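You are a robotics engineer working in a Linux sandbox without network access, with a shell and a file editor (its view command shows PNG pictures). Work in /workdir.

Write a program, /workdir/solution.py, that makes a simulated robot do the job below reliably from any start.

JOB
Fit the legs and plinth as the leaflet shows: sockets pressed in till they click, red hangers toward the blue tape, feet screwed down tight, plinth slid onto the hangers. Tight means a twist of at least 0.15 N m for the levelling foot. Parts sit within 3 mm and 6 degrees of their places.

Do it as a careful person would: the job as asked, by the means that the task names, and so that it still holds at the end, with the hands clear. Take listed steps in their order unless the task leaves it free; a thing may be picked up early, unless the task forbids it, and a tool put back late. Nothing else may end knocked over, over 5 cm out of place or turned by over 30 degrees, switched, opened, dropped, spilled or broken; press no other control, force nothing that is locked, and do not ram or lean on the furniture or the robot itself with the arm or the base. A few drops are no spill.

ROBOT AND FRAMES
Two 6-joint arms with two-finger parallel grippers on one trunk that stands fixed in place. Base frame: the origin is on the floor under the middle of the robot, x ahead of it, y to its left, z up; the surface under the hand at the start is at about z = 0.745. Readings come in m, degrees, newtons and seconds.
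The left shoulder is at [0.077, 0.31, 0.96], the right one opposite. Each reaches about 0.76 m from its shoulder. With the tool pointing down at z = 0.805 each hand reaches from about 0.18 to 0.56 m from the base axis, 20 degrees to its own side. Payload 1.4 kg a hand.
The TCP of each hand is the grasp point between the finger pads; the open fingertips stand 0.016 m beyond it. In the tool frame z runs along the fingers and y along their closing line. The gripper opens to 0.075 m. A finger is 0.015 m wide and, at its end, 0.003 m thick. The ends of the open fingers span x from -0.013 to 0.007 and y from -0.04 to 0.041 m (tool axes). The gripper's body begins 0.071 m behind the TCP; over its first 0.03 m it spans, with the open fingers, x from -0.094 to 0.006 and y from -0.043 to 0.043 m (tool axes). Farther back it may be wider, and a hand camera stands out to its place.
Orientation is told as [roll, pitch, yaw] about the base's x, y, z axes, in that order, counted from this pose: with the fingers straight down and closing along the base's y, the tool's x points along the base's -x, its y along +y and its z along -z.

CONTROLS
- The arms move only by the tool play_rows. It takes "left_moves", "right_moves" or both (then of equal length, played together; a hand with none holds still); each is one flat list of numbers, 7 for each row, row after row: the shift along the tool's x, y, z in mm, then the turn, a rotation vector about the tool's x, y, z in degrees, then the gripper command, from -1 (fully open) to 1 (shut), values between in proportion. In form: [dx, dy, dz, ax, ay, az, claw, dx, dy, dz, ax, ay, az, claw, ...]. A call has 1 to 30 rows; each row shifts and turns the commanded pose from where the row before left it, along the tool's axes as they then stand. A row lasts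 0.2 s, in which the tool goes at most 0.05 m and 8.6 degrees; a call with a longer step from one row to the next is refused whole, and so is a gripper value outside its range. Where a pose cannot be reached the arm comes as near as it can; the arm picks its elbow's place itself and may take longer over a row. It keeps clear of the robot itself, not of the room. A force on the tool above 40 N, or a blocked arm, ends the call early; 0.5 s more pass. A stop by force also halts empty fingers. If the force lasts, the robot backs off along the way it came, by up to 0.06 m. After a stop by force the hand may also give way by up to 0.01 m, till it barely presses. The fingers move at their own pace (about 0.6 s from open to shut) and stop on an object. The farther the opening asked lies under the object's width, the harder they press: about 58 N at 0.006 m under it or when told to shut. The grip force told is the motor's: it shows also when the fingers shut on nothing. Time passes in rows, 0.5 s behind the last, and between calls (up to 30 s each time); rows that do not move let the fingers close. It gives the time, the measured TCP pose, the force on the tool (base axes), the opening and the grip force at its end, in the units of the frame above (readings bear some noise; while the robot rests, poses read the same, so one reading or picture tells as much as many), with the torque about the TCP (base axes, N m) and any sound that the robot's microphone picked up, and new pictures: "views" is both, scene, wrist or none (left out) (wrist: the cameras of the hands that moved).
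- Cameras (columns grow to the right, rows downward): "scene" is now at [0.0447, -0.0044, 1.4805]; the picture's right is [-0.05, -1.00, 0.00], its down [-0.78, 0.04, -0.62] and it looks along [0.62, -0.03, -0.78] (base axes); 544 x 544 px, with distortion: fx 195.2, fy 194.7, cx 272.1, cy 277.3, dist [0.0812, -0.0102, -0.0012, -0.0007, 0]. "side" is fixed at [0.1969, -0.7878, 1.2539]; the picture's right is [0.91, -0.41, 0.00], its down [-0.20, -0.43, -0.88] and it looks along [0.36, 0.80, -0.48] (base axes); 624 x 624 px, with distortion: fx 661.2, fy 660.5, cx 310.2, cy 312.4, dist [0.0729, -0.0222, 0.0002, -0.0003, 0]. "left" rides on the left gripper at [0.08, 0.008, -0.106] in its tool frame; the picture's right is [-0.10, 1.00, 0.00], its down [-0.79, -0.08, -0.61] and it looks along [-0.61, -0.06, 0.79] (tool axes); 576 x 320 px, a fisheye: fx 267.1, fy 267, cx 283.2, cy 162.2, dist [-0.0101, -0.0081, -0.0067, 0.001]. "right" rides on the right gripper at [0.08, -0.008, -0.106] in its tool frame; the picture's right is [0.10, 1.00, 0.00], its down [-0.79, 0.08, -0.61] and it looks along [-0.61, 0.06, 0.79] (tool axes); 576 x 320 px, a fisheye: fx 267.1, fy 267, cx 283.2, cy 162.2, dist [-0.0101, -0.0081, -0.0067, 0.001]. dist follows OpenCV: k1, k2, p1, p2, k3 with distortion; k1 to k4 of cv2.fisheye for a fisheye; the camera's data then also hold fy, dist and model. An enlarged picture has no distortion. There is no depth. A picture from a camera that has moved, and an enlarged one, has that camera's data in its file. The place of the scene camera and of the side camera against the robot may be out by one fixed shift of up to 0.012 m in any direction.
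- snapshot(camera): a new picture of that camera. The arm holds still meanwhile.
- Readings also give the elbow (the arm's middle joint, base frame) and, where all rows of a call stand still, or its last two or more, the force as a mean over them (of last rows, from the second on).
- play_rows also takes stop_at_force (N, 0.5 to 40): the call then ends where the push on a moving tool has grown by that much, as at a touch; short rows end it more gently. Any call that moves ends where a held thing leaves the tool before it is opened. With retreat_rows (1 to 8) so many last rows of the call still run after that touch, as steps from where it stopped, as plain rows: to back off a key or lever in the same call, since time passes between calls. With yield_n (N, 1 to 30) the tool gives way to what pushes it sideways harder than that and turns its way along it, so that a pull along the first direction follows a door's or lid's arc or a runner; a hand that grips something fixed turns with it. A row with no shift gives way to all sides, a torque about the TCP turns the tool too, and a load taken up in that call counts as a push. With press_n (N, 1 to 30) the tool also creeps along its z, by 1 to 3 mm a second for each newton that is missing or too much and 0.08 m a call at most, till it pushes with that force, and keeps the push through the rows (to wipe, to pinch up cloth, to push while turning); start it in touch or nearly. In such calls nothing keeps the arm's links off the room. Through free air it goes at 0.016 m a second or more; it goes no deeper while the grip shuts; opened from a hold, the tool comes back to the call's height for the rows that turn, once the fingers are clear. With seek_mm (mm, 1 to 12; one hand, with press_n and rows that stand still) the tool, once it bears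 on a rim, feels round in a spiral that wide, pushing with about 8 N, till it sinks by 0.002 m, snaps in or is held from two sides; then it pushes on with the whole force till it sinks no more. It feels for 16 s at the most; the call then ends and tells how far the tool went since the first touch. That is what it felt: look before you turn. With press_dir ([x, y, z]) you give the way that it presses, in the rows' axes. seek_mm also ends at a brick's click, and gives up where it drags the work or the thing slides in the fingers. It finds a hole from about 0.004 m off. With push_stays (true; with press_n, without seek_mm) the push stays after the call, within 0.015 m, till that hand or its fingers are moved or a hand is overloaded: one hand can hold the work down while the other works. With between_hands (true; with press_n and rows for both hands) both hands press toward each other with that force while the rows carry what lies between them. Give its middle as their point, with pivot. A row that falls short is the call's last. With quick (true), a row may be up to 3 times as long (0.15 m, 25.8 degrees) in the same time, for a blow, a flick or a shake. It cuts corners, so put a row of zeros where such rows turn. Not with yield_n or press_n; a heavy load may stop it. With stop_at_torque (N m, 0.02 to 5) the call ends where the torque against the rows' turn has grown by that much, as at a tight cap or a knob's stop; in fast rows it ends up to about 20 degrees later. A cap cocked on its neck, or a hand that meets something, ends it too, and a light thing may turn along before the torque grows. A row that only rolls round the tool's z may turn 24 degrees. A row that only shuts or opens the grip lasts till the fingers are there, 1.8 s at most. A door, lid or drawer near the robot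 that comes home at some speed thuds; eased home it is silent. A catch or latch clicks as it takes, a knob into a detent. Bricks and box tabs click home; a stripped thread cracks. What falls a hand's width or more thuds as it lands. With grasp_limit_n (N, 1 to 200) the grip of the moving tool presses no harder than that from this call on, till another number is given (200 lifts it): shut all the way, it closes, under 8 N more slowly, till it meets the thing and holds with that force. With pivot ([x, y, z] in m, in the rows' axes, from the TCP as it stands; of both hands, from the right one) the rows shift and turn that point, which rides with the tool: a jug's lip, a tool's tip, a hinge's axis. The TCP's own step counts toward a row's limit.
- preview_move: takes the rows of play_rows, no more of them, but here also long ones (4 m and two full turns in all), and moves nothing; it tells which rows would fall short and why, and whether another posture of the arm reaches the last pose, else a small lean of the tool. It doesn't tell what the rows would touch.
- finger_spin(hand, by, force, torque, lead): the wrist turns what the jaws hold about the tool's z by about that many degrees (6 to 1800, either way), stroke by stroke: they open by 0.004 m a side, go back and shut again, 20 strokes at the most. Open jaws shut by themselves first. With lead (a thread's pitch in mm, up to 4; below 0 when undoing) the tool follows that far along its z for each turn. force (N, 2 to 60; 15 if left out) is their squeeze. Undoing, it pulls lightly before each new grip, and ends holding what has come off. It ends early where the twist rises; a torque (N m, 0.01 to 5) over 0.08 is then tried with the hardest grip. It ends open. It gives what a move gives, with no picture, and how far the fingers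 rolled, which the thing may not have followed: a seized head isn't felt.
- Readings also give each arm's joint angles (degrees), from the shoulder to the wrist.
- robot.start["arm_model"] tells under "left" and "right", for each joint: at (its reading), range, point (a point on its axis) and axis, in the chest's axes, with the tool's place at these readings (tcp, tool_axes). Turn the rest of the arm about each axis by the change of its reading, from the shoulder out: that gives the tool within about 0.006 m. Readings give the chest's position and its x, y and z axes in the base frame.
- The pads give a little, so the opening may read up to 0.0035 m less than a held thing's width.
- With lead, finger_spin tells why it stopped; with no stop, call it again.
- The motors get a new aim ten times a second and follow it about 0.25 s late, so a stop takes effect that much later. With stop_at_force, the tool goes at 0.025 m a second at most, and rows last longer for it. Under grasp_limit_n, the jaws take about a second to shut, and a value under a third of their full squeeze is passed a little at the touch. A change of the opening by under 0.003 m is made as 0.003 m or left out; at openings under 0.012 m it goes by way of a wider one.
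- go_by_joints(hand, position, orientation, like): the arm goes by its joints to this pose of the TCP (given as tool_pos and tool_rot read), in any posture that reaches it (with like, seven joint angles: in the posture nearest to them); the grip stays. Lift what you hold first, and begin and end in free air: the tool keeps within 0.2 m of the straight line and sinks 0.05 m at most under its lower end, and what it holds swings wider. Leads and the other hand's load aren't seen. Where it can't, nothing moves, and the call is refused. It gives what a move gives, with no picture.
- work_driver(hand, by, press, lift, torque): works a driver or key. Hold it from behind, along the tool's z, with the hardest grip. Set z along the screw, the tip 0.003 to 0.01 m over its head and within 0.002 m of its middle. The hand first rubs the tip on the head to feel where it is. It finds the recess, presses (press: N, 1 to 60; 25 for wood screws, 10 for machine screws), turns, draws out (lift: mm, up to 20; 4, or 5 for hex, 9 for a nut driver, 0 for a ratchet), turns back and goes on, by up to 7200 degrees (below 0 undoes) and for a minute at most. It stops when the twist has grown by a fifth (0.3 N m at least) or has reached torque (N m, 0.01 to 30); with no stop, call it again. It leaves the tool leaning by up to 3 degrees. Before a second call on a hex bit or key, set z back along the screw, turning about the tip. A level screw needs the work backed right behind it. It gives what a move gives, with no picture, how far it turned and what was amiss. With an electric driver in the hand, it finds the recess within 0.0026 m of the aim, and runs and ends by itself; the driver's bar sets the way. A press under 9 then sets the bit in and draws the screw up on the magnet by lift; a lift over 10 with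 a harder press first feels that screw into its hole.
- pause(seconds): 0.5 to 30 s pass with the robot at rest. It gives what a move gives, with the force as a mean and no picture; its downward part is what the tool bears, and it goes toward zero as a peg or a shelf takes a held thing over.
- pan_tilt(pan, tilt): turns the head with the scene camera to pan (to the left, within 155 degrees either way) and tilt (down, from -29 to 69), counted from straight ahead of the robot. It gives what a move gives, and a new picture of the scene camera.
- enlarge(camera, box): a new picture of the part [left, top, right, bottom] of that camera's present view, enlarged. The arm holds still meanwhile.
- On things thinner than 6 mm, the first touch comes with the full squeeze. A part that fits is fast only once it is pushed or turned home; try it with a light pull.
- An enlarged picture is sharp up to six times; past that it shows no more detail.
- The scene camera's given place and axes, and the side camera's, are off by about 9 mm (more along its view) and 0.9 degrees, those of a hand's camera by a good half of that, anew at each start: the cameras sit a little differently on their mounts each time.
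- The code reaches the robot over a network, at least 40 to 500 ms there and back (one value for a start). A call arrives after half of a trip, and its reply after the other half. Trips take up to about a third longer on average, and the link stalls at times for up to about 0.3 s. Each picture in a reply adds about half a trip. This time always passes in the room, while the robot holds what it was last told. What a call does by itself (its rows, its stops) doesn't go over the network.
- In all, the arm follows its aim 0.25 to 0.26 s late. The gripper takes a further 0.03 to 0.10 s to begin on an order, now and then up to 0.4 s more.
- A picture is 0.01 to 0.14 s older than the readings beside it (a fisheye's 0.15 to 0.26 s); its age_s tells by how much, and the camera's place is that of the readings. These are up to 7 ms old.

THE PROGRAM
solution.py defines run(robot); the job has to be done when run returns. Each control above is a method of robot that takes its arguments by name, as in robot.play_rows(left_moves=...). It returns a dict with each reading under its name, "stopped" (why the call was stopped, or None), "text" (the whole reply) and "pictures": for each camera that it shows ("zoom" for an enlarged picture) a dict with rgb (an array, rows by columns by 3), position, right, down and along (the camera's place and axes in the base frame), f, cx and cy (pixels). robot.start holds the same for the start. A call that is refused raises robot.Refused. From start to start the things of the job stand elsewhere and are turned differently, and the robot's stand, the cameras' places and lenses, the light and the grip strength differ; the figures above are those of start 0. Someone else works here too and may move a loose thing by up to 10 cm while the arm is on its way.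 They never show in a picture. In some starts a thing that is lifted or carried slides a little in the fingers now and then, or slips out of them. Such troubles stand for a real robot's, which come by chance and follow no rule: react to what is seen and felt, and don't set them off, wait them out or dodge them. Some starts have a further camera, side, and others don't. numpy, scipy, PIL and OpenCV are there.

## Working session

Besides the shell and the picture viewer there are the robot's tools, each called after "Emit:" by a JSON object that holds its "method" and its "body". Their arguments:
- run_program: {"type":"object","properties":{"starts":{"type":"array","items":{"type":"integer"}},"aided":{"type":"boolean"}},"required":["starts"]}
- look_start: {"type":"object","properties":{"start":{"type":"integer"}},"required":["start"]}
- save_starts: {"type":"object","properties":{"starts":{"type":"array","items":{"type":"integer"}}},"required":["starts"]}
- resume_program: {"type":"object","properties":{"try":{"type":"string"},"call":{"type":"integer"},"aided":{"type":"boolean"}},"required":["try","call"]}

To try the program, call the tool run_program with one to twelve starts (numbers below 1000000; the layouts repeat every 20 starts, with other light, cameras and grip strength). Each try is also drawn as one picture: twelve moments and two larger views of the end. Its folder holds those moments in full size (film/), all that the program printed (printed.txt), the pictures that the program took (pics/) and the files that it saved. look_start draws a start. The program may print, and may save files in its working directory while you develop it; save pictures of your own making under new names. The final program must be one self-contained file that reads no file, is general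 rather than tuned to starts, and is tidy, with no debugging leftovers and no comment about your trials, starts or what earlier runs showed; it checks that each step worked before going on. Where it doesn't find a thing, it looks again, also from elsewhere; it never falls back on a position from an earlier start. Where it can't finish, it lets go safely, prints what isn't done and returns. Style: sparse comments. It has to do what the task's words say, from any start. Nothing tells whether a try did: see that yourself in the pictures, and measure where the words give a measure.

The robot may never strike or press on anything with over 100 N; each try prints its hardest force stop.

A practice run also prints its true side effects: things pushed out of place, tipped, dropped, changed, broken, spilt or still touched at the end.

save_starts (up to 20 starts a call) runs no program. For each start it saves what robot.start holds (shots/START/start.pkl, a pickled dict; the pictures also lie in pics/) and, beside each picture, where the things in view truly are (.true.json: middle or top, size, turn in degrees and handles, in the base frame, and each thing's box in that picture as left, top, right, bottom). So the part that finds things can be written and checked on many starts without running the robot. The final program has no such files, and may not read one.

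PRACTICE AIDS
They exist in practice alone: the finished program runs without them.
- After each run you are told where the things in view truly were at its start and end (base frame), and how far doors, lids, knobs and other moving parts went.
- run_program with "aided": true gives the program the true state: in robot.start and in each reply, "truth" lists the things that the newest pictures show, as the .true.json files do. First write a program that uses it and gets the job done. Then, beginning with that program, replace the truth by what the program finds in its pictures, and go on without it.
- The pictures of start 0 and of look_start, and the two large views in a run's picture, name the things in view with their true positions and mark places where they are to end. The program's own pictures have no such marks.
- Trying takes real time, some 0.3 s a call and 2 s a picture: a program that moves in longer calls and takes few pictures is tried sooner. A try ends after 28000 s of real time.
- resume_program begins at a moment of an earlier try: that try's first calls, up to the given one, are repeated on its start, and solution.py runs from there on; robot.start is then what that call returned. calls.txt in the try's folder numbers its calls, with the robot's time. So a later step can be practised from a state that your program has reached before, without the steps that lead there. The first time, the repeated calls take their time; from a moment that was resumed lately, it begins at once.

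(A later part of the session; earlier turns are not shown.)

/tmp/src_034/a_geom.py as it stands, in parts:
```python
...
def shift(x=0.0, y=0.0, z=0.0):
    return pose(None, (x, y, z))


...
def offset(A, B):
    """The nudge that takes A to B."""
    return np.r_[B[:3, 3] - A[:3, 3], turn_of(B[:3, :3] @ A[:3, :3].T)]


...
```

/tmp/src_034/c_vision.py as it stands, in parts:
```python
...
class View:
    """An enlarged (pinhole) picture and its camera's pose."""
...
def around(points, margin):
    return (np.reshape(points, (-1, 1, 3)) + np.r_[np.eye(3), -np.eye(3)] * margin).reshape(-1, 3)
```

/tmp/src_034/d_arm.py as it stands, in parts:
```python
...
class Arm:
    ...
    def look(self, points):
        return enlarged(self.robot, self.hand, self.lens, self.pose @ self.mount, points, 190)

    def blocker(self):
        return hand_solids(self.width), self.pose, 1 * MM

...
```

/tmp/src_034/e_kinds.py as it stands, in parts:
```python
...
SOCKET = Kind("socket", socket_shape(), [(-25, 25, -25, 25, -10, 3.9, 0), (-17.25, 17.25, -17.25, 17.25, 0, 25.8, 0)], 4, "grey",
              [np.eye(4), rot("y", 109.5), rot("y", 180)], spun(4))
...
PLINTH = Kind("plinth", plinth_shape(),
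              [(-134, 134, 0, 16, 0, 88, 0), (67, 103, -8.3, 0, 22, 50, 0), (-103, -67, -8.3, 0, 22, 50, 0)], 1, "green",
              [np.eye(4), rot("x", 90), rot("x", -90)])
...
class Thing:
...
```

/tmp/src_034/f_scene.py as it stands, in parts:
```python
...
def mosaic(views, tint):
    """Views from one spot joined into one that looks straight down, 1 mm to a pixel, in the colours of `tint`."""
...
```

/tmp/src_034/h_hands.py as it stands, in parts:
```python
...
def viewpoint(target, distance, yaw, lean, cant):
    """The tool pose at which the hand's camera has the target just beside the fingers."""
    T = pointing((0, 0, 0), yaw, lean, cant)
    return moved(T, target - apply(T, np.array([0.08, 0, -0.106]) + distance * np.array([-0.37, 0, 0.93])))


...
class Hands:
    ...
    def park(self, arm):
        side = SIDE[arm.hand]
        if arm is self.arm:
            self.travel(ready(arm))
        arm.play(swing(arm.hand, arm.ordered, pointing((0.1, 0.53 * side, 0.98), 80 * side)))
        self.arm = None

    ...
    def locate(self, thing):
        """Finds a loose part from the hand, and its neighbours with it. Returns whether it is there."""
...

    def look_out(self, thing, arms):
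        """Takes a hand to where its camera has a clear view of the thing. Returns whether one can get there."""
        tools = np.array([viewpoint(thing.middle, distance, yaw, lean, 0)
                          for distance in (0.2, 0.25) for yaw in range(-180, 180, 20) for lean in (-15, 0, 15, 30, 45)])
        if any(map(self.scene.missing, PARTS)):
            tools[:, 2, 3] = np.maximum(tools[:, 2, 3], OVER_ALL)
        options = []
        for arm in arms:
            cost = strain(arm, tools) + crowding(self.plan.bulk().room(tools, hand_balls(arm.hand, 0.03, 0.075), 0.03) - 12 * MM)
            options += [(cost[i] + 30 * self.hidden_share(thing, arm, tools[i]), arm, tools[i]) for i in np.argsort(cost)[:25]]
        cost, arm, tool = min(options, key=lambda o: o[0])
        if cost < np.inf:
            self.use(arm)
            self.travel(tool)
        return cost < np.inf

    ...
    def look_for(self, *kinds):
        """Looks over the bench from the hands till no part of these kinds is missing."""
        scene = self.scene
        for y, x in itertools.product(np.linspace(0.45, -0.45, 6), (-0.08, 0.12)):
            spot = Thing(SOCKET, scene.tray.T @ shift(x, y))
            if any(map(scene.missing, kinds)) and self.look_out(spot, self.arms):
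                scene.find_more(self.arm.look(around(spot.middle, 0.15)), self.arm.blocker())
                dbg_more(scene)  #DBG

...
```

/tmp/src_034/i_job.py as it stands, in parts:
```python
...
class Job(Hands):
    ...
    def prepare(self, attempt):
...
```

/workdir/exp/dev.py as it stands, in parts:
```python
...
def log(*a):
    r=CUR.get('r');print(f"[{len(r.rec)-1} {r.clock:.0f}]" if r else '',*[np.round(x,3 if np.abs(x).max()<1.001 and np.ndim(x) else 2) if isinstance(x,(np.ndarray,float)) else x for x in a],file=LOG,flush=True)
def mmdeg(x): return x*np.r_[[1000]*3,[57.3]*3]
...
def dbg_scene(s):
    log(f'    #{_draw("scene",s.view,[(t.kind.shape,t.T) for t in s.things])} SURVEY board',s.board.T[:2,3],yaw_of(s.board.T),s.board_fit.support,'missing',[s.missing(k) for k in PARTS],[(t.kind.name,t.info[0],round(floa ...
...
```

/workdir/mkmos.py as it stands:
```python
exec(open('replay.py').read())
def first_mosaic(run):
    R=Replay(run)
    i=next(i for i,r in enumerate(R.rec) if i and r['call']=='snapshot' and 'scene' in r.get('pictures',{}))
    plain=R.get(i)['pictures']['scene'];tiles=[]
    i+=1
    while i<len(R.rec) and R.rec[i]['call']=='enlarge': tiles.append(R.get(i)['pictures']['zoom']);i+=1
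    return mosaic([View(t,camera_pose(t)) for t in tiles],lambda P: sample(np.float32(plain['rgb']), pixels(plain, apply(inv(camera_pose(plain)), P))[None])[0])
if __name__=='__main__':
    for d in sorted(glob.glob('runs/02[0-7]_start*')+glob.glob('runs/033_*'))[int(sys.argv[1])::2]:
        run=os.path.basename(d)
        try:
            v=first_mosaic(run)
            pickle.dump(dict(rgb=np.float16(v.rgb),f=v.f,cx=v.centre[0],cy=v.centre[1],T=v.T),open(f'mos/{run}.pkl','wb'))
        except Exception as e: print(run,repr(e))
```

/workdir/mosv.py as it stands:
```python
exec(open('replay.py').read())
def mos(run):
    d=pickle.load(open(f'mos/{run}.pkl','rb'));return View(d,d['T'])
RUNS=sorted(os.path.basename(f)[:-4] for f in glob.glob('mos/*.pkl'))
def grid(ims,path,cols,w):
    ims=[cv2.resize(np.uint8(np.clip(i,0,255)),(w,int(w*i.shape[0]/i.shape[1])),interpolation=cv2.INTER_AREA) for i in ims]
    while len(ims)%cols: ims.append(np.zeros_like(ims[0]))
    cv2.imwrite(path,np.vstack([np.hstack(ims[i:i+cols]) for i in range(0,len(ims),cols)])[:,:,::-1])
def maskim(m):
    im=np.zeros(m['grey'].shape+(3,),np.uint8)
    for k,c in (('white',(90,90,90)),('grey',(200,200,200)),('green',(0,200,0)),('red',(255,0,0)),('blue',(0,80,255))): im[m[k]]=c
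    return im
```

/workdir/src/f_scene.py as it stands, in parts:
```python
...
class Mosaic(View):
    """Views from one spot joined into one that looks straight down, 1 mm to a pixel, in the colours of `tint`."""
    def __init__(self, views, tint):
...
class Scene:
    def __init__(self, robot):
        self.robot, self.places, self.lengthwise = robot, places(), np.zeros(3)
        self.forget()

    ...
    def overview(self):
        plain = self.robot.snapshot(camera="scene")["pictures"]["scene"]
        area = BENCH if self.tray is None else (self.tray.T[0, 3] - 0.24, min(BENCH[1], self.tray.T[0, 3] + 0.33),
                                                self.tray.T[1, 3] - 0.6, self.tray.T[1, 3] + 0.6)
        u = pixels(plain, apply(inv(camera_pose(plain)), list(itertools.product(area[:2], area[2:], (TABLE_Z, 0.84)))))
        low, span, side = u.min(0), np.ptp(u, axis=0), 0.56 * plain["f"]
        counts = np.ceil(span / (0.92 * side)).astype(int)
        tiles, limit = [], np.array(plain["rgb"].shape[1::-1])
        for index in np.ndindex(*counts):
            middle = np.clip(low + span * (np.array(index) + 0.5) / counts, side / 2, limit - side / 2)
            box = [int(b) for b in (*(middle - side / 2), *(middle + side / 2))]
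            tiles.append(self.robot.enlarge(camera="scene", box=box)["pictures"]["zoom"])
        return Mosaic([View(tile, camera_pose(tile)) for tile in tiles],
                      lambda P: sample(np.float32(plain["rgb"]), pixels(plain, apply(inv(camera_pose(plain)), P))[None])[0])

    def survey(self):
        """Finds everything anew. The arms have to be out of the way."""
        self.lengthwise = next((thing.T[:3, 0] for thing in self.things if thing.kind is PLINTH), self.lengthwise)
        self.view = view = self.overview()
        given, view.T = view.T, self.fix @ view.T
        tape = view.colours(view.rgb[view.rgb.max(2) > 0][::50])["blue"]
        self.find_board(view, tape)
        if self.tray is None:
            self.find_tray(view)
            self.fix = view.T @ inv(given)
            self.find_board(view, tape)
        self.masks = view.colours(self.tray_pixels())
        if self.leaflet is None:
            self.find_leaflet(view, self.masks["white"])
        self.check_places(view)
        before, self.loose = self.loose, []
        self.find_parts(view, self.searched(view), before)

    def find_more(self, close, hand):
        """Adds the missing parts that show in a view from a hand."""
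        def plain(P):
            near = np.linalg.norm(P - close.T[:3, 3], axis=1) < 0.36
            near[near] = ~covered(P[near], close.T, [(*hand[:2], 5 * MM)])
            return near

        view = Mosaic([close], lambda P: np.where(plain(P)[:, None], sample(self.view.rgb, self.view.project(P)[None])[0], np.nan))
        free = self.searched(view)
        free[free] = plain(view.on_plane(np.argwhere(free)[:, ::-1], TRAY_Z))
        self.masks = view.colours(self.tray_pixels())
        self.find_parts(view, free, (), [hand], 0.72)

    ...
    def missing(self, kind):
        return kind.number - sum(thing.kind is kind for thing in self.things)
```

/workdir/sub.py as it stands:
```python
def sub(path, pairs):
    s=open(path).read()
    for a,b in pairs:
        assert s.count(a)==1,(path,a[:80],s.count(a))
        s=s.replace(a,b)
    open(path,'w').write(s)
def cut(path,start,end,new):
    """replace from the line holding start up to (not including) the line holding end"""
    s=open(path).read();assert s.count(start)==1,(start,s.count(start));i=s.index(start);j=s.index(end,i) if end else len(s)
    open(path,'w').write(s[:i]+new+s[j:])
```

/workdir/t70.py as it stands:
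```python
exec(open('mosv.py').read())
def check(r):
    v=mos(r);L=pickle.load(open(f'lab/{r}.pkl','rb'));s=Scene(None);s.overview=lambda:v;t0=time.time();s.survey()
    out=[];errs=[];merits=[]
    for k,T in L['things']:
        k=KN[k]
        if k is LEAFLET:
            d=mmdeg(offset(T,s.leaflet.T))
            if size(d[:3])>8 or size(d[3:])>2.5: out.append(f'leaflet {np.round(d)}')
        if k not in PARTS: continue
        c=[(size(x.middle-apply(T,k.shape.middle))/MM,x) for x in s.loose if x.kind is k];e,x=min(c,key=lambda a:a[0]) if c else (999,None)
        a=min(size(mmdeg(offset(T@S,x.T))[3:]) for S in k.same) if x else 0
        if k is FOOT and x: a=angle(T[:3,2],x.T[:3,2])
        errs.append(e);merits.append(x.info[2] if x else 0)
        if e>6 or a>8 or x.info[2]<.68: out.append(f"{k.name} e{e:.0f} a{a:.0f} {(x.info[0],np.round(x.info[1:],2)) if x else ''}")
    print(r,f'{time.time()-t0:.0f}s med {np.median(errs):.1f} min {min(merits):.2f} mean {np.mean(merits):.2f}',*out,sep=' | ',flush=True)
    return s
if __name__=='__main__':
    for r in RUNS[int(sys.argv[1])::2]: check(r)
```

```bash
cd /workdir && python3 - <<'E'
from sub import *
sub('mkmos.py',[("return mosaic(","return Mosaic("),("T=v.T)","T=v.T,true_hue=v.true_hue)")])
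sub('mosv.py',[("return View(d,d['T'])","v=Mosaic.__new__(Mosaic);View.__init__(v,d,d['T']);v.true_hue=d['true_hue'];return v")])
E
awk 'length>132 && !/#DBG$/ {print FILENAME": "FNR": "length}' src/*.py
export OMP_NUM_THREADS=1 OPENBLAS_NUM_THREADS=1
(python3 mkmos.py 0 > /tmp/mk0.txt 2>&1 &  python3 mkmos.py 1 > /tmp/mk1.txt 2>&1; wait); cat /tmp/mk?.txt; ls mos | wc -l
```

```text
020_start105 FileNotFoundError(2, 'No such file or directory')
020_start114 FileNotFoundError(2, 'No such file or directory')
026_start227 FileNotFoundError(2, 'No such file or directory')
70
```

```bash
cd /workdir && export OMP_NUM_THREADS=1 OPENBLAS_NUM_THREADS=1
(python3 t70.py 0 > /tmp/t70_0.txt 2>&1 &  python3 t70.py 1 > /tmp/t70_1.txt 2>&1; wait); cat /tmp/t70_?.txt | cut -c1-170
```

```text
020_start106 | 30s med 0.3 min 0.68 mean 0.84 | socket e4 a17 ('any way', array([0.82, 0.78]))
020_start112 | 8s med 0.5 min 0.82 mean 0.89
020_start119 | 18s med 0.3 min 0.76 mean 0.86 | socket e3 a62 ('any way', array([0.83, 0.76]))
020_start121 | 16s med 0.3 min 0.70 mean 0.85
020_start127 | 12s med 0.3 min 0.79 mean 0.88 | socket e5 a8 ('as usual', array([0.93, 0.89]))
021_start127 | 13s med 0.4 min 0.72 mean 0.87 | socket e6 a8 ('as usual', array([0.88, 0.83])) | post e37 a34 ('any way', array([0.82, 0.72]))
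021_start143 | 19s med 0.2 min 0.73 mean 0.86
021_start145 | 15s med 0.4 min 0.78 mean 0.87
021_start149 | 20s med 0.9 min 0.70 mean 0.85 | hanger e3 a14 ('as usual', array([0.91, 0.85])) | socket e4 a14 ('as usual', array([0.83, 0.78]))
021_start161 | 16s med 0.4 min 0.74 mean 0.88
023_start127 | 11s med 0.3 min 0.79 mean 0.87 | socket e5 a8 ('as usual', array([0.93, 0.89]))
023_start143 | 7s med 0.3 min 0.76 mean 0.86
023_start147 | 11s med 0.6 min 0.78 mean 0.88 | socket e5 a8 ('as usual', array([0.95, 0.9 ]))
023_start152 | 8s med 0.3 min 0.78 mean 0.88
024_start201 | 16s med 0.4 min 0.75 mean 0.88
024_start204 | 25s med 0.2 min 0.71 mean 0.84
024_start207 | 17s med 0.3 min 0.75 mean 0.85 | socket e4 a15 ('as usual', array([0.8 , 0.77]))
024_start214 | 32s med 0.4 min 0.74 mean 0.85
024_start217 | 17s med 0.6 min 0.69 mean 0.87
025_start203 | 26s med 0.4 min 0.73 mean 0.84
025_start210 | 17s med 0.2 min 0.73 mean 0.85
025_start212 | 6s med 0.2 min 0.81 mean 0.89
025_start216 | 16s med 0.2 min 0.76 mean 0.85
025_start227 | 19s med 0.6 min 0.76 mean 0.87 | hanger e3 a14 ('as usual', array([0.9 , 0.83]))
027_start300 | 7s med 0.4 min 0.76 mean 0.86
027_start304 | 12s med 1.5 min 0.71 mean 0.86
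027_start306 | 19s med 0.2 min 0.65 mean 0.84 | socket e6 a20 ('as usual', array([0.92, 0.89])) | socket e3 a2 ('any way', array([0.72, 0.65]))
027_start309 | 14s med 0.6 min 0.66 mean 0.86 | hanger e4 a10 ('as usual', array([0.9 , 0.84])) | socket e0 a2 ('any way', array([0.74, 0.66])) | socket e3 a14 ('as usual
027_start314 | 10s med 0.3 min 0.77 mean 0.88
033_start1006 | 25s med 0.3 min 0.66 mean 0.84 | socket e7 a20 ('lying', array([0.96, 0.92])) | socket e1 a2 ('any way', array([0.73, 0.66]))
033_start1012 | 7s med 0.3 min 0.78 mean 0.87
033_start1024 | 13s med 1.4 min 0.74 mean 0.87
033_start1063 | 21s med 0.2 min 0.74 mean 0.86
033_start1068 | 27s med 0.2 min 0.72 mean 0.85 | socket e12 a5 ('any way', array([0.8 , 0.72])) | socket e11 a1 ('any way', array([0.8 , 0.73]))
033_start1074 | 22s med 0.2 min 0.75 mean 0.87 | foot e1 a11 ('lying', array([0.95, 0.9 ]))
020_start111 | 14s med 0.3 min 0.79 mean 0.88 | post e12 a1 ('lying', array([0.94, 0.84])) | post e5 a11 ('any way', array([0.9 , 0.81]))
020_start116 | 34s med 0.3 min 0.74 mean 0.85 | hanger e1 a10 ('as usual', array([0.92, 0.86]))
020_start120 | 8s med 0.2 min 0.79 mean 0.87
020_start123 | 13s med 0.2 min 0.76 mean 0.87 | post e0 a180 ('as usual', array([0.89, 0.79]))
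020_start128 | 33s med 0.2 min 0.71 mean 0.84
021_start141 | 10s med 0.5 min 0.76 mean 0.86 | post e12 a3 ('lying', array([0.99, 0.93]))
021_start144 | 14s med 1.3 min 0.69 mean 0.85
021_start147 | 11s med 0.6 min 0.78 mean 0.88 | hanger e3 a10 ('as usual', array([0.96, 0.88])) | socket e6 a9 ('as usual', array([0.87, 0.83]))
021_start152 | 7s med 0.3 min 0.78 mean 0.88
021_start181 | 10s med 3.2 min 0.77 mean 0.87
023_start141 | 17s med 0.4 min 0.74 mean 0.85
023_start144 | 30s med 1.3 min 0.67 mean 0.83 | socket e1 a2 ('any way', array([0.76, 0.67]))
023_start149 | 16s med 0.2 min 0.69 mean 0.85 | socket e3 a15 ('as usual', array([0.82, 0.77]))
023_start181 | 10s med 3.2 min 0.77 mean 0.87
024_start202 | 20s med 0.3 min 0.75 mean 0.86
024_start205 | 13s med 1.0 min 0.76 mean 0.88 | hanger e2 a10 ('as usual', array([0.98, 0.96])) | socket e3 a8 ('as usual', array([0.9 , 0.85])) | foot e4 a29 ('as usual'
024_start209 | 17s med 0.5 min 0.73 mean 0.87
024_start215 | 9s med 0.5 min 0.77 mean 0.86 | socket e6 a8 ('as usual', array([0.86, 0.82]))
024_start218 | 14s med 0.3 min 0.79 mean 0.86 | socket e3 a8 ('as usual', array([0.87, 0.79]))
025_start208 | 35s med 0.2 min 0.65 mean 0.83 | socket e13 a5 ('any way', array([0.73, 0.65]))
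025_start211 | 12s med 0.3 min 0.79 mean 0.86 | post e11 a1 ('lying', array([0.96, 0.84]))
025_start213 | 12s med 0.3 min 0.71 mean 0.86
025_start219 | 26s med 0.4 min 0.69 mean 0.84 | socket e3 a67 ('any way', array([0.77, 0.69]))
025_start247 | 18s med 0.5 min 0.69 mean 0.87 | hanger e3 a14 ('as usual', array([0.9 , 0.82])) | socket e5 a8 ('any way', array([0.92, 0.88]))
027_start301 | 24s med 0.3 min 0.73 mean 0.82
027_start305 | 13s med 0.5 min 0.77 mean 0.85 | hanger e2 a11 ('as usual', array([0.92, 0.87])) | socket e3 a8 ('as usual', array([0.83, 0.78]))
027_start307 | 15s med 0.5 min 0.72 mean 0.88 | socket e5 a8 ('as usual', array([0.91, 0.87]))
027_start312 | 7s med 0.3 min 0.82 mean 0.87
027_start315 | 24s med 0.3 min 0.71 mean 0.84
033_start1010 | 7s med 0.3 min 0.79 mean 0.88
033_start1020 | 7s med 0.3 min 0.77 mean 0.86
033_start1054 | 11s med 0.3 min 0.76 mean 0.86
033_start1065 | 9s med 0.4 min 0.77 mean 0.88 | foot e4 a28 ('as usual', array([0.84, 0.81])) | post e8 a10 ('lying', array([0.86, 0.77]))
033_start1071 | 9s med 0.3 min 0.77 mean 0.85 | post e12 a1 ('lying', array([0.89, 0.79])) | post e11 a31 ('as usual', array([0.85, 0.77]))
033_start1079 | 20s med 0.3 min 0.66 mean 0.83 | post e0 a2 ('any way', array([0.96, 0.66])) | socket e12 a67 ('any way', array([0.9, 0.8]))
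```

```bash
cd /workdir && cat src/d_arm.py exp/dev.py exp/e12.py; cat mock.py | head -80
```

```text
# ---------------------------------------------------------------- the arms

SIDE = {"left": 1, "right": -1}
DOWN = np.diag([-1.0, 1, -1, 1])
UPPER_ARM, FOREARM, WRIST_LINK, WRIST_TO_TCP = 0.264, (0.245, 0.06), 0.074, (0.044, 0, 0.1663)
JOINT_LOW, JOINT_HIGH = np.array([-140, -88, 24, -88, -88, -118]), np.array([140, 118, 170, 88, 88, 118])
STIFFNESS = np.array([80, 80, 80, 9.5, 9.5, 9.5])
# Joint offsets and sag (degrees), base shift (mm), tool shift (mm) and tool turn (degrees).
ERROR_SPREAD = np.array([2, 0.7, 0.7, 2.5, 2.5, 3] + [0.01, 0.2, 0.3, 0.7, 0.7, 0.7] + [12, 12, 3] + [1] * 3 + [0.4] * 3)


def pointing(p, yaw=0.0, lean=0.0, cant=0.0):
    """A tool pose that points down, leaning its tip forward by `lean` and leftward by `cant`."""
    return pose(rot("z", yaw) @ rot("y", -lean) @ rot("x", cant) @ DOWN, p)


def links(hand, q):
    """The frames of the six joints, and the tool's."""
    steps = (shift(0.06, 0.3 * SIDE[hand], 0.96) @ rot("z", q[0]), shift(0.02) @ rot("y", q[1]),
             shift(z=UPPER_ARM) @ rot("y", q[2] - 90), shift(FOREARM[0], 0, FOREARM[1]) @ rot("y", q[3] - 90),
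             shift(z=-WRIST_LINK) @ rot("x", q[4]), DOWN @ rot("z", q[5]), shift(*WRIST_TO_TCP))
    return list(itertools.accumulate(steps, np.matmul))


def joints(hand, T):
    """Joint angles for one tool pose or a stack of them; beyond reach the elbow is straight."""
    x, y, z, p = (T[..., :3, i] for i in range(4))
    w = p - T[..., :3, :3] @ WRIST_TO_TCP - [0.06, 0.3 * SIDE[hand], 0.96]
    azimuth = np.arctan2(w[..., 1], w[..., 0])
    c, s = np.cos(azimuth), np.sin(azimuth)
    across = [v[..., 1] * c - v[..., 0] * s for v in (x, y, z)]
    lean = np.arctan2(z[..., 0] * c + z[..., 1] * s, -z[..., 2])
    out = np.hypot(w[..., 0], w[..., 1]) - 0.02 - WRIST_LINK * np.sin(lean)
    up = w[..., 2] + WRIST_LINK * np.cos(lean)
    a, b, d = UPPER_ARM, math.hypot(*FOREARM), np.hypot(out, up)
    shoulder = np.arctan2(out, up) - np.arccos(np.clip((a * a + d * d - b * b) / (2 * a * d), -1, 1))
    elbow = math.atan2(FOREARM[1], FOREARM[0]) + np.arccos(np.clip((d * d - a * a - b * b) / (2 * a * b), -1, 1))
    return np.degrees(np.stack([azimuth, shoulder, elbow, math.pi - lean - shoulder - elbow,
                                np.arcsin(np.clip(across[2], -1, 1)), np.arctan2(across[0], across[1])], -1))


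def joint_axes(frames):
    return np.array([F[:3, i] for F, i in zip(frames, (2, 1, 1, 1, 0, 2))]), np.array([F[:3, 3] for F in frames[:6]])


def torques(frames, force, at, twist=(0, 0, 0)):
    """What each joint has to give for a force through a point of the tool, and a twist."""
    axes, points = joint_axes(frames)
    return (axes * (np.cross(apply(frames[6], at) - points, force) + twist)).sum(1)


def slack(q):
    """Degrees to the nearest joint limit."""
    return np.minimum(q - JOINT_LOW, JOINT_HIGH - q).min(-1)


def line(A, B, step=30 * MM, degrees=7):
    x = offset(A, B)
    n = max(1, math.ceil(max(size(x[:3]) / step, math.degrees(size(x[3:])) / degrees)))
    return [nudged(A, x * (i + 1) / n) for i in range(n)]


def swing(hand, A, B, degrees=7.5):
    """Poses that lead from A to B by the joints, so that none is out of reach."""
    a, b = joints(hand, A), joints(hand, B)
    return [links(hand, a + (b - a) * t)[6] for t in np.linspace(0, 1, 2 + int(np.abs(b - a).max() / degrees))[1:-1]] + [B]


def opening(width):
    return float(np.clip(1 - width / 0.0375, -1, 1))


class Arm:
    """One arm. Poses are true ones in the room unless they are called read or ordered."""

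    def __init__(self, robot, hand):
        self.robot, self.hand, self.claw = robot, hand, -1.0
        self.heard, self.adrift = "", False
        self.errors, self.sightings = np.zeros(len(ERROR_SPREAD)), []
        self.note(robot.start)
        self.ordered, self.lens = self.read, robot.start["pictures"][hand]
        self.mount = inv(self.read) @ camera_pose(self.lens)

    def note(self, reply):
        R = Rotation.from_euler("xyz", reply[self.hand + "_tool_rot"], degrees=True).as_matrix()
        self.read = pose(R, reply[self.hand + "_tool_pos"]) @ DOWN
        self.width, self.torque, self.reply = reply[self.hand + "_width"], reply[self.hand + "_ft_torque"][2], reply
        self.heard += reply.get("heard") or ""
        self.force = np.array(reply.get(self.hand + "_mean force", reply[self.hand + "_ft_force"]))  #DBG

    def true(self, read, errors=None):
        e = self.errors if errors is None else errors
        q = joints(self.hand, read)
        frames = links(self.hand, q)
        lever = torques(frames, UP, (-0.04, 0, -0.11))
        bent = links(self.hand, q + e[:6] + e[6:12] * lever * 10)[6]
        return moved(nudged(read, offset(frames[6], bent)), e[12:15] * MM) @ pose(turn(np.radians(e[18:])), e[15:18] * MM)

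    def aim(self, T):
        """The reading at which the tool truly is at T."""
        read = T
        for _ in range(3):
            read = nudged(read, offset(self.true(read), T))
        return read

    @property
    def pose(self):
        return self.true(self.read)

    def learn(self, seen, known):
        """Refines the errors from a thing whose pose is known and has just been seen."""
        self.sightings.append((self.read, known @ inv(seen) @ self.pose))
        scatter = np.r_[[1.2 * MM] * 3, np.radians([0.3] * 3)]

        def misses(x):
            return np.concatenate([x] + [offset(self.true(read, x * ERROR_SPREAD), T) / scatter
                                         for read, T in self.sightings])

        best = least_squares(misses, self.errors / ERROR_SPREAD, loss="soft_l1", f_scale=2, max_nfev=12)
        self.errors = best.x * ERROR_SPREAD

    def look(self, points):
        return enlarged(self.robot, self.hand, self.lens, self.pose @ self.mount, points, 190)

    def blocker(self):
        return hand_solids(self.width), self.pose, 1 * MM

    def play(self, orders, **options):
        """Runs through ordered poses, one a row. Returns why it stopped, if it did."""
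        orders, stop = [T for A, B in zip([self.ordered] + orders, orders) for T in line(A, B, 48 * MM, 8.4)], None
        for i in range(0, len(orders), 30):
            rows = []
            for T in orders[i:i + 30]:
                step, self.ordered = inv(self.ordered) @ T, T
                rows += [*step[:3, 3] / MM, *np.degrees(turn_of(step)), self.claw]
            reply = self.robot.play_rows(**{self.hand + "_moves": [float(v) for v in rows]}, **options)
            self.note(reply)
            stop = reply["stopped"] or ("out of reach" if "out of reach" in reply["text"] else None)
            if stop:
                break
        if stop or self.adrift:
            self.rest()
        return stop

    def rest(self):
        """Orders the pose that is read: after a stop it is not known what the robot holds to."""
        self.ordered = self.read
        euler = Rotation.from_matrix((self.read @ DOWN)[:3, :3]).as_euler("xyz", degrees=True)
        try:
            self.note(self.robot.go_by_joints(hand=self.hand, position=self.read[:3, 3].tolist(), orientation=euler.tolist(),
                                              like=self.reply[self.hand + "_joint angles"]))
            self.adrift = bool(self.reply["stopped"])
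        except self.robot.Refused:
            log("      ! rest refused", traceback.format_exc()[-150:])  #DBG
            self.adrift = True

    def pushing(self, order, force, at=(0, 0, 0), twist=(0, 0, 0)):
        """The order under which the soft joints, held at `order`, give just this force and twist."""
        q = joints(self.hand, order)
        return links(self.hand, q + np.degrees(torques(links(self.hand, q), force, at, twist) / STIFFNESS))[6]

    def settle(self, T, tolerance=1.0 * MM, tries=3):
        """Works off what the soft joints leave between the reading and T."""
        goal = self.aim(T)
        for _ in range(tries):
            miss = offset(self.read, goal)
            if size(miss[:3]) < tolerance and size(miss[3:]) < 12 * tolerance:
                break
            self.play(line(self.ordered, nudged(self.ordered, miss)))

    def grip(self, width, **options):
        self.claw = opening(width)
        self.play([self.ordered] * 3, **options)


import pickle, traceback, time
np.set_printoptions(precision=2, suppress=True, linewidth=250)
LOG=open('log.txt','w');DBG=[0];CUR={}
def log(*a):
    r=CUR.get('r');print(f"[{len(r.rec)-1} {r.clock:.0f}]" if r else '',*[np.round(x,3 if np.abs(x).max()<1.001 and np.ndim(x) else 2) if isinstance(x,(np.ndarray,float)) else x for x in a],file=LOG,flush=True)
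def mmdeg(x): return x*np.r_[[1000]*3,[57.3]*3]
def _draw(name,view,items,blockers=()):
    im=(255*(view.rgb/255.)**.6).astype(np.uint8)[:,:,::-1].copy()
    for sh,T in items:
        P,u,n=seen_edges(sh,T,view,blockers)
        for q in u: cv2.circle(im,(int(round(q[0]*8)),int(round(q[1]*8))),8,(0,255,0),-1,cv2.LINE_AA,3)
    DBG[0]+=1;cv2.putText(im,f'{DBG[0]} {name}',(4,22),0,.7,(255,255,0),2)
    cv2.imwrite(f'dbg_{DBG[0]:03d}_{name.replace(" ","_")}.jpg',im,[1,85]);return DBG[0]
def dbg(name,view,shape,T,found,blockers=()):
    log(f'    #{_draw(name,view,[(shape,found.T)],blockers)}',name,f'{found.support:.2f}/{found.count}',np.round(mmdeg(offset(T,found.T)),1))
def dbg_scene(s):
    log(f'    #{_draw("scene",s.view,[(t.kind.shape,t.T) for t in s.things])} SURVEY board',s.board.T[:2,3],yaw_of(s.board.T),s.board_fit.support,'missing',[s.missing(k) for k in PARTS],[(t.kind.name,t.info[0],round(float(t.info[2]),2)) for t in s.loose if t.info[2]<.76])
def dbg_more(s): log('    MORE missing',[s.missing(k) for k in PARTS],[(t.kind.name,t.info) for t in s.loose[-2:] if hasattr(t,'info')])
class Recorder:
    def __init__(s, robot):
        s._r, s.start, s.Refused, s.rec, s.clock = robot, robot.start, robot.Refused, [], 0
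        s._keep('start', {}, robot.start)
    def _keep(s, name, k, r):
        s.clock=r.get('clock',s.clock)
        s.rec.append(dict(call=name, args=k, **{a: (v if a != 'pictures' else {c: {x: y for x, y in p.items() if x != 'rgb'} for c, p in v.items()}) for a, v in r.items()}))
        if r.get('heard') or r.get('stopped'): log('      !',name,r.get('heard'),r.get('stopped'))
        if 'out of reach' in r.get('text',''): log('      !',[l[:170] for l in r['text'].split('\n') if 'out of reach' in l])
        if s.clock>LIMIT: raise SystemExit('time')
    def __getattr__(s, name):
        def f(**k):
            r = getattr(s._r, name)(**k); s._keep(name, k, r)
            return r
        return f
    def save(s): pickle.dump(s.rec, open('rec.pkl', 'wb'))
LIMIT=1700
_run=run
def run(robot):
    r=CUR['r']=Recorder(robot);t0=time.time()
    try: _run(r)
    except BaseException: log(traceback.format_exc())
    finally: log('END real',time.time()-t0,'cpu',time.process_time());r.save()
STATES={}
def state_of(job):
    s=job.scene
    return dict(arms=[(a.errors,a.mount,a.ordered,a.claw,{k:(v if k!='rgb' else np.zeros(v.shape,np.uint8)[:,:,:0]) for k,v in a.lens.items()}) for a in job.arms],arm=job.arms.index(job.arm) if job.arm else None,
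      fix=s.fix,board=s.board.T,tray=s.tray.T,leaflet=s.leaflet.T,loose=[(t.kind.name,t.T) for t in s.loose],places=[(bool(p.thing),p.at,p.done) for p in s.places])
_step=Job.step
def _logged_step(job,place,begun):
    n=len(CUR['r'].rec)-1;STATES[n]=state_of(job);pickle.dump(STATES,open('states.pkl','wb'))
    log('STEP',place.kind.name,job.scene.places.index(place))
    return _step(job,place,begun)
Job.step=_logged_step


_work=Job.work
def _work2(job):
    _work(job);s=job.scene;log('DONE',[int(p.done) for p in s.places])
    if not STRIP or not all(p.done for p in s.places[10:14]) or int(CUR['r'].clock)%2: return
    place=s.places[12];foot=place.thing;arm,G,span=job.plan.stroke(foot);foot.T=pose(None,foot.T[:3,3])
    job.hover(Move(0,arm,foot,G=G,width=.0424));B,view=job.look_at(place);T=pose(None,(B@place.at)[:3,3]);job.glide(T@G,10*MM);arm.settle(T@G,1.5*MM,2)
    arm.grip(0,grasp_limit_n=200);r0=arm.read;arm.heard=''
    for tw in (.3,.3,.5,.5,.7,.7,.9,.9,1.1,1.1,1.4,1.4,1.7,1.7):
        arm.play(line(arm.ordered,arm.pushing(arm.read,-UP*18,inv(G)[:3,3],-UP*tw),12*MM,2));log('  strip',tw,mmdeg(offset(r0,arm.read))[5],arm.reply[arm.hand+'_ft_torque'],arm.heard)
    job.open(foot,.0424);log('yaw',yaw_of(B),yaw_of(job.look_at(place)[0]));job.survey()
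STRIP=False
Job.work=_work2
LIMIT=3600
import sys,glob,pickle,time,traceback,os
for _f in sorted(glob.glob('/workdir/src/*.py')): exec(compile(open(_f).read(),_f,'exec'))
np.set_printoptions(precision=2,suppress=True,linewidth=200)
VERB=os.environ.get('V');OUT=[]
def log(*a):
    if VERB: print(*a)
    if a[0]=='MOVE': OUT.append(f"{a[1][0].upper()}{a[2][:2]}{'' if a[4] else '~'}{a[3]:.0f}")
    if a[0] in('TROUBLE','DRAG','HIT','REACH'): OUT.append(' '.join(map(str,a)))
def dbg(*a,**k): pass
def dbg_scene(*a): pass
dbg_more=dbg_scene
def mmdeg(x): return x*np.r_[[1000]*3,[57.3]*3]
KN={k.name:k for k in PARTS+(BOARD,TRAY,LEAFLET)}
class Mock:
    def __init__(s,n):
        s.start=pickle.load(open(f'shots/{n}/start.pkl','rb'));s.things=[Thing(KN[k],T) for k,T in pickle.load(open(f'shots/scene{n}.pkl','rb'))]
        s.board=[t for t in s.things if t.kind is BOARD][0];s.cmd={h:Arm(s,h).read for h in SIDE};s.T=dict(s.cmd);s.w={h:.075 for h in SIDE};s.held={};s.on={};s.clock=0;s.calls=0;s.pics=0;s.hits=set();s.P=places()
    def reply(s,**k):
        r={'stopped':None,'text':'','left_joint angles':[0]*7,'right_joint angles':[0]*7};s.calls+=1
        for h in SIDE:
            r.update({h+'_tool_pos':s.T[h][:3,3],h+'_tool_rot':Rotation.from_matrix((s.T[h]@DOWN)[:3,:3]).as_euler('xyz',degrees=True),h+'_width':s.w[h],h+'_ft_force':[0,0,0],h+'_ft_torque':[0,0,0.6],h+'_grip_force':0})
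        r.update(k);return r
    class Refused(Exception): pass
    def go_by_joints(s,hand,position,orientation,like):
        s.cmd[hand]=s.T[hand];return s.reply()
    def enlarge(s,camera,box):
        s.pics+=1;return s.reply(pictures={'zoom':dict(rgb=np.zeros((8,8,3)),f=1,cx=4,cy=4)})
    def seat(s,t):
        for p in s.P:
            T=s.board.T@p.T
            if p.kind is t.kind and size((t.T-T)[:2,3])<.03 and t.T[2,2]>.9: return T
    def play_rows(s,stop_at_torque=None,grasp_limit_n=None,**k):
        (key,rows),=k.items();h=key[:-6];rows=np.reshape(rows,(-1,7));extra={};s.clock+=.7+.2*len(rows)
        assert 1<=len(rows)<=30 and np.linalg.norm(rows[:,:3],axis=1).max()<=50 and np.linalg.norm(rows[:,3:6],axis=1).max()<=8.6
        for r in rows:
            old=s.T[h];s.cmd[h]=s.cmd[h]@pose(turn(np.radians(r[3:6])),r[:3]*MM);T=s.cmd[h];w=.0375*(1-r[6])
            q=joints(h,T)
            if slack(q)<-1 and ('R',s.calls) not in s.hits: s.hits.add(('R',s.calls));log('REACH',np.round(q))
            if h in s.held and w>s.w[h]:
                t=s.held.pop(h)[0];S=s.seat(t)
                if S is not None:
                    if t not in s.on: t.T=raised(S,.0105 if t.kind is FOOT else 0)
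                    s.on[t]=inv(s.board.T)@t.T
            if h in s.held:
                t,H=s.held[h]
                if t in s.on and t.kind is FOOT:
                    gap=t.T[2,3]-s.seat(t)[2,3]+offset(old,T)[5]/6.28*.003
                    t.T=raised(t.T,max(gap,0)-(t.T[2,3]-s.seat(t)[2,3]))
                    if gap<0: s.cmd[h]=old;extra['stopped']='torque';break
                elif t in s.on:
                    B=T@H@inv(s.on[t]);s.board.T=pose(level(B),[*B[:2,3],BOARD_Z])
                    for u in s.on: u.T=s.board.T@s.on[u]
                else:
                    t.T=T@H;S=s.seat(t);z=(S[2,3] if S is not None else JOB.scene.grounded(t.kind.shape,t.T)[2,3])-t.T[2,3]
                    if S is not None and t.kind is FOOT: z+=.0105
                    if S is not None and z>-.002: T=moved(T,(S-t.T)[:3,3]*[1,1,0]);t.T=T@H
                    if z>0: T=raised(T,z);t.T=T@H
                    if z>.02 and t.kind is SOCKET: extra['heard']='snap'
            else:
                s.w[h]=w
                if w<.001:
                    c=(T@PAD)[:3,3];t=min([t for t in s.things if t.kind in PARTS],key=lambda t:Bulk([t],0).gap(c[None],reach=1,over=0))
                    G=inv(t.T)@T;s.w[h]=.016 if t.kind is PLINTH else .0424 if t.kind is FOOT else .026 if t.kind is POST else (.0502 if abs(G[1,1])>.7 else .0349) if t.kind is HANGER else (.0345 if (G@PAD)[2,3]>.006 else .05);s.held[h]=(t,inv(T)@t.T)
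            s.T[h]=T
            b=hand_balls(h,s.w[h],s.w[h]);b[:,3]=np.maximum(0,b[:,3]-.004);mine=s.held.get(h,[None])[0]
            for t in s.things:
                if t is not mine and size(t.middle-T[:3,3])<.45:
                    P=apply(T,b[:,:3]);g=Bulk([t],0).gap(P,b[:,3],over=0)
                    if mine and mine not in s.on and s.seat(mine) is None and t.kind not in(TRAY,BOARD): g=min(g,Bulk([t],0).gap(apply(mine.T,mine.kind.shape.points[::4]),over=0))
                    if g<-.001 and (s.calls,t) not in s.hits: s.hits.add((s.calls,t));log('HIT',t.kind.name,f'{g*1000:.0f}',[f.name for f in traceback.extract_stack()][-5:-3])
        return s.reply(**extra)
def search(shape,guesses,*a,**k):
    if not hasattr(shape,'corners'): return Fit(np.eye(4),1,99)
    c=[t for t in R.things if t.kind.shape is shape] or [R.board];t=min(c,key=lambda t:size((t.T-guesses[0])[:3,3]))
    return Fit(nearest_alike(t.kind,t.T,guesses[0]),1,99)
def hunt(shape,T,*a,**k): return search(shape,[T])
def fit(shape,T,*a,**k): return search(shape,[T])
def right_way_round(kind,T,*a): return T
def survey(s):
    s.loose=[Thing(t.kind,t.T) for t in R.things if t.kind in PARTS and t not in R.on]
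```

```bash
cd /workdir && cp -r src /tmp/src_035pre && python3 - <<'E'
from sub import *
sub('src/h_hands.py',[
("""    def survey(self):
        if self.arm:
            self.park(self.arm)
        self.scene.survey()
        dbg_scene(self.scene)  #DBG
""","""    def survey(self):
        \"\"\"Looks over the bench from the head. If that loses the plinth, a hand looks where it was.\"\"\"
        if self.arm:
            self.park(self.arm)
        scene, plinths = self.scene, [thing for thing in self.scene.loose if thing.kind is PLINTH]
        scene.survey()
        dbg_scene(self.scene)  #DBG
        for plinth in plinths:
            if scene.missing(PLINTH) and self.look_out(plinth, self.arms) and self.locate(plinth):
                scene.loose.append(plinth)
"""),
("def look_out(self, thing, arms):","def look_out(self, thing, arms, farther=0):"),
("viewpoint(thing.middle, distance, yaw, lean, 0)\n","viewpoint(thing.middle, distance + farther, yaw, lean, 0)\n"),
("""            spot = Thing(SOCKET, scene.tray.T @ shift(x, y))
            if any(map(scene.missing, kinds)) and self.look_out(spot, self.arms):
                scene.find_more(self.arm.look(around(spot.middle, 0.15)), self.arm.blocker())
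""","""            spot, wider = Thing(SOCKET, scene.tray.T @ shift(x, y)), 0.12 * scene.missing(PLINTH)
            if any(map(scene.missing, kinds)) and self.look_out(spot, self.arms, wider):
                scene.find_more(self.arm.look(around(spot.middle, 0.15 + wider)), self.arm.blocker(), 0.36 + wider)
""")])
sub('src/f_scene.py',[("def find_more(self, close, hand):","def find_more(self, close, hand, reach):"),("axis=1) < 0.36\n","axis=1) < reach\n")])
E
cat > exp/e20.py <<'E'

def _work3(job):
    job.prepare(0);s=job.scene
    true=[t for t in s.loose if t.kind is PLINTH][0];T0=true.T.copy()
    _fp=Scene.find_parts
    def fp(s,*a,**k):
        _fp(s,*a,**k);s.loose=[t for t in s.loose if t.kind is not PLINTH]
    Scene.find_parts=fp;job.survey();Scene.find_parts=_fp
    log('RESULT relocate',[np.round(mmdeg(offset(T0,t.T))) for t in s.loose if t.kind is PLINTH])
    s.loose=[t for t in s.loose if t.kind is not PLINTH]
    def fp2(s,view,free,*a,**k):
        m=s.masks;im=np.zeros(m['grey'].shape+(3,),np.uint8)
        for c,v in (('white',(90,90,90)),('grey',(200,200,200)),('green',(0,200,0)),('red',(255,0,0)),('blue',(0,80,255))): im[m[c]]=v
        im[~free]//=3;DBG[0]+=1;cv2.imwrite(f'dbg_{DBG[0]:03d}_more.jpg',np.vstack([np.uint8(np.clip(view.rgb,0,255)),im])[::2,::2,::-1])
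        _fp(s,view,free,*a,**k)
    Scene.find_parts=fp2
    job.look_for(PLINTH)
    log('RESULT sweep',[(np.round(mmdeg(offset(T0,t.T))),t.info) for t in s.loose if t.kind is PLINTH])
    job.park(job.arm)
Job.work=_work3
E
./build.sh exp/dev.py exp/e20.py && awk 'length>132 && !/#DBG$/ {print FILENAME": "FNR": "length}' src/*.py
```

```text
(no output)
```

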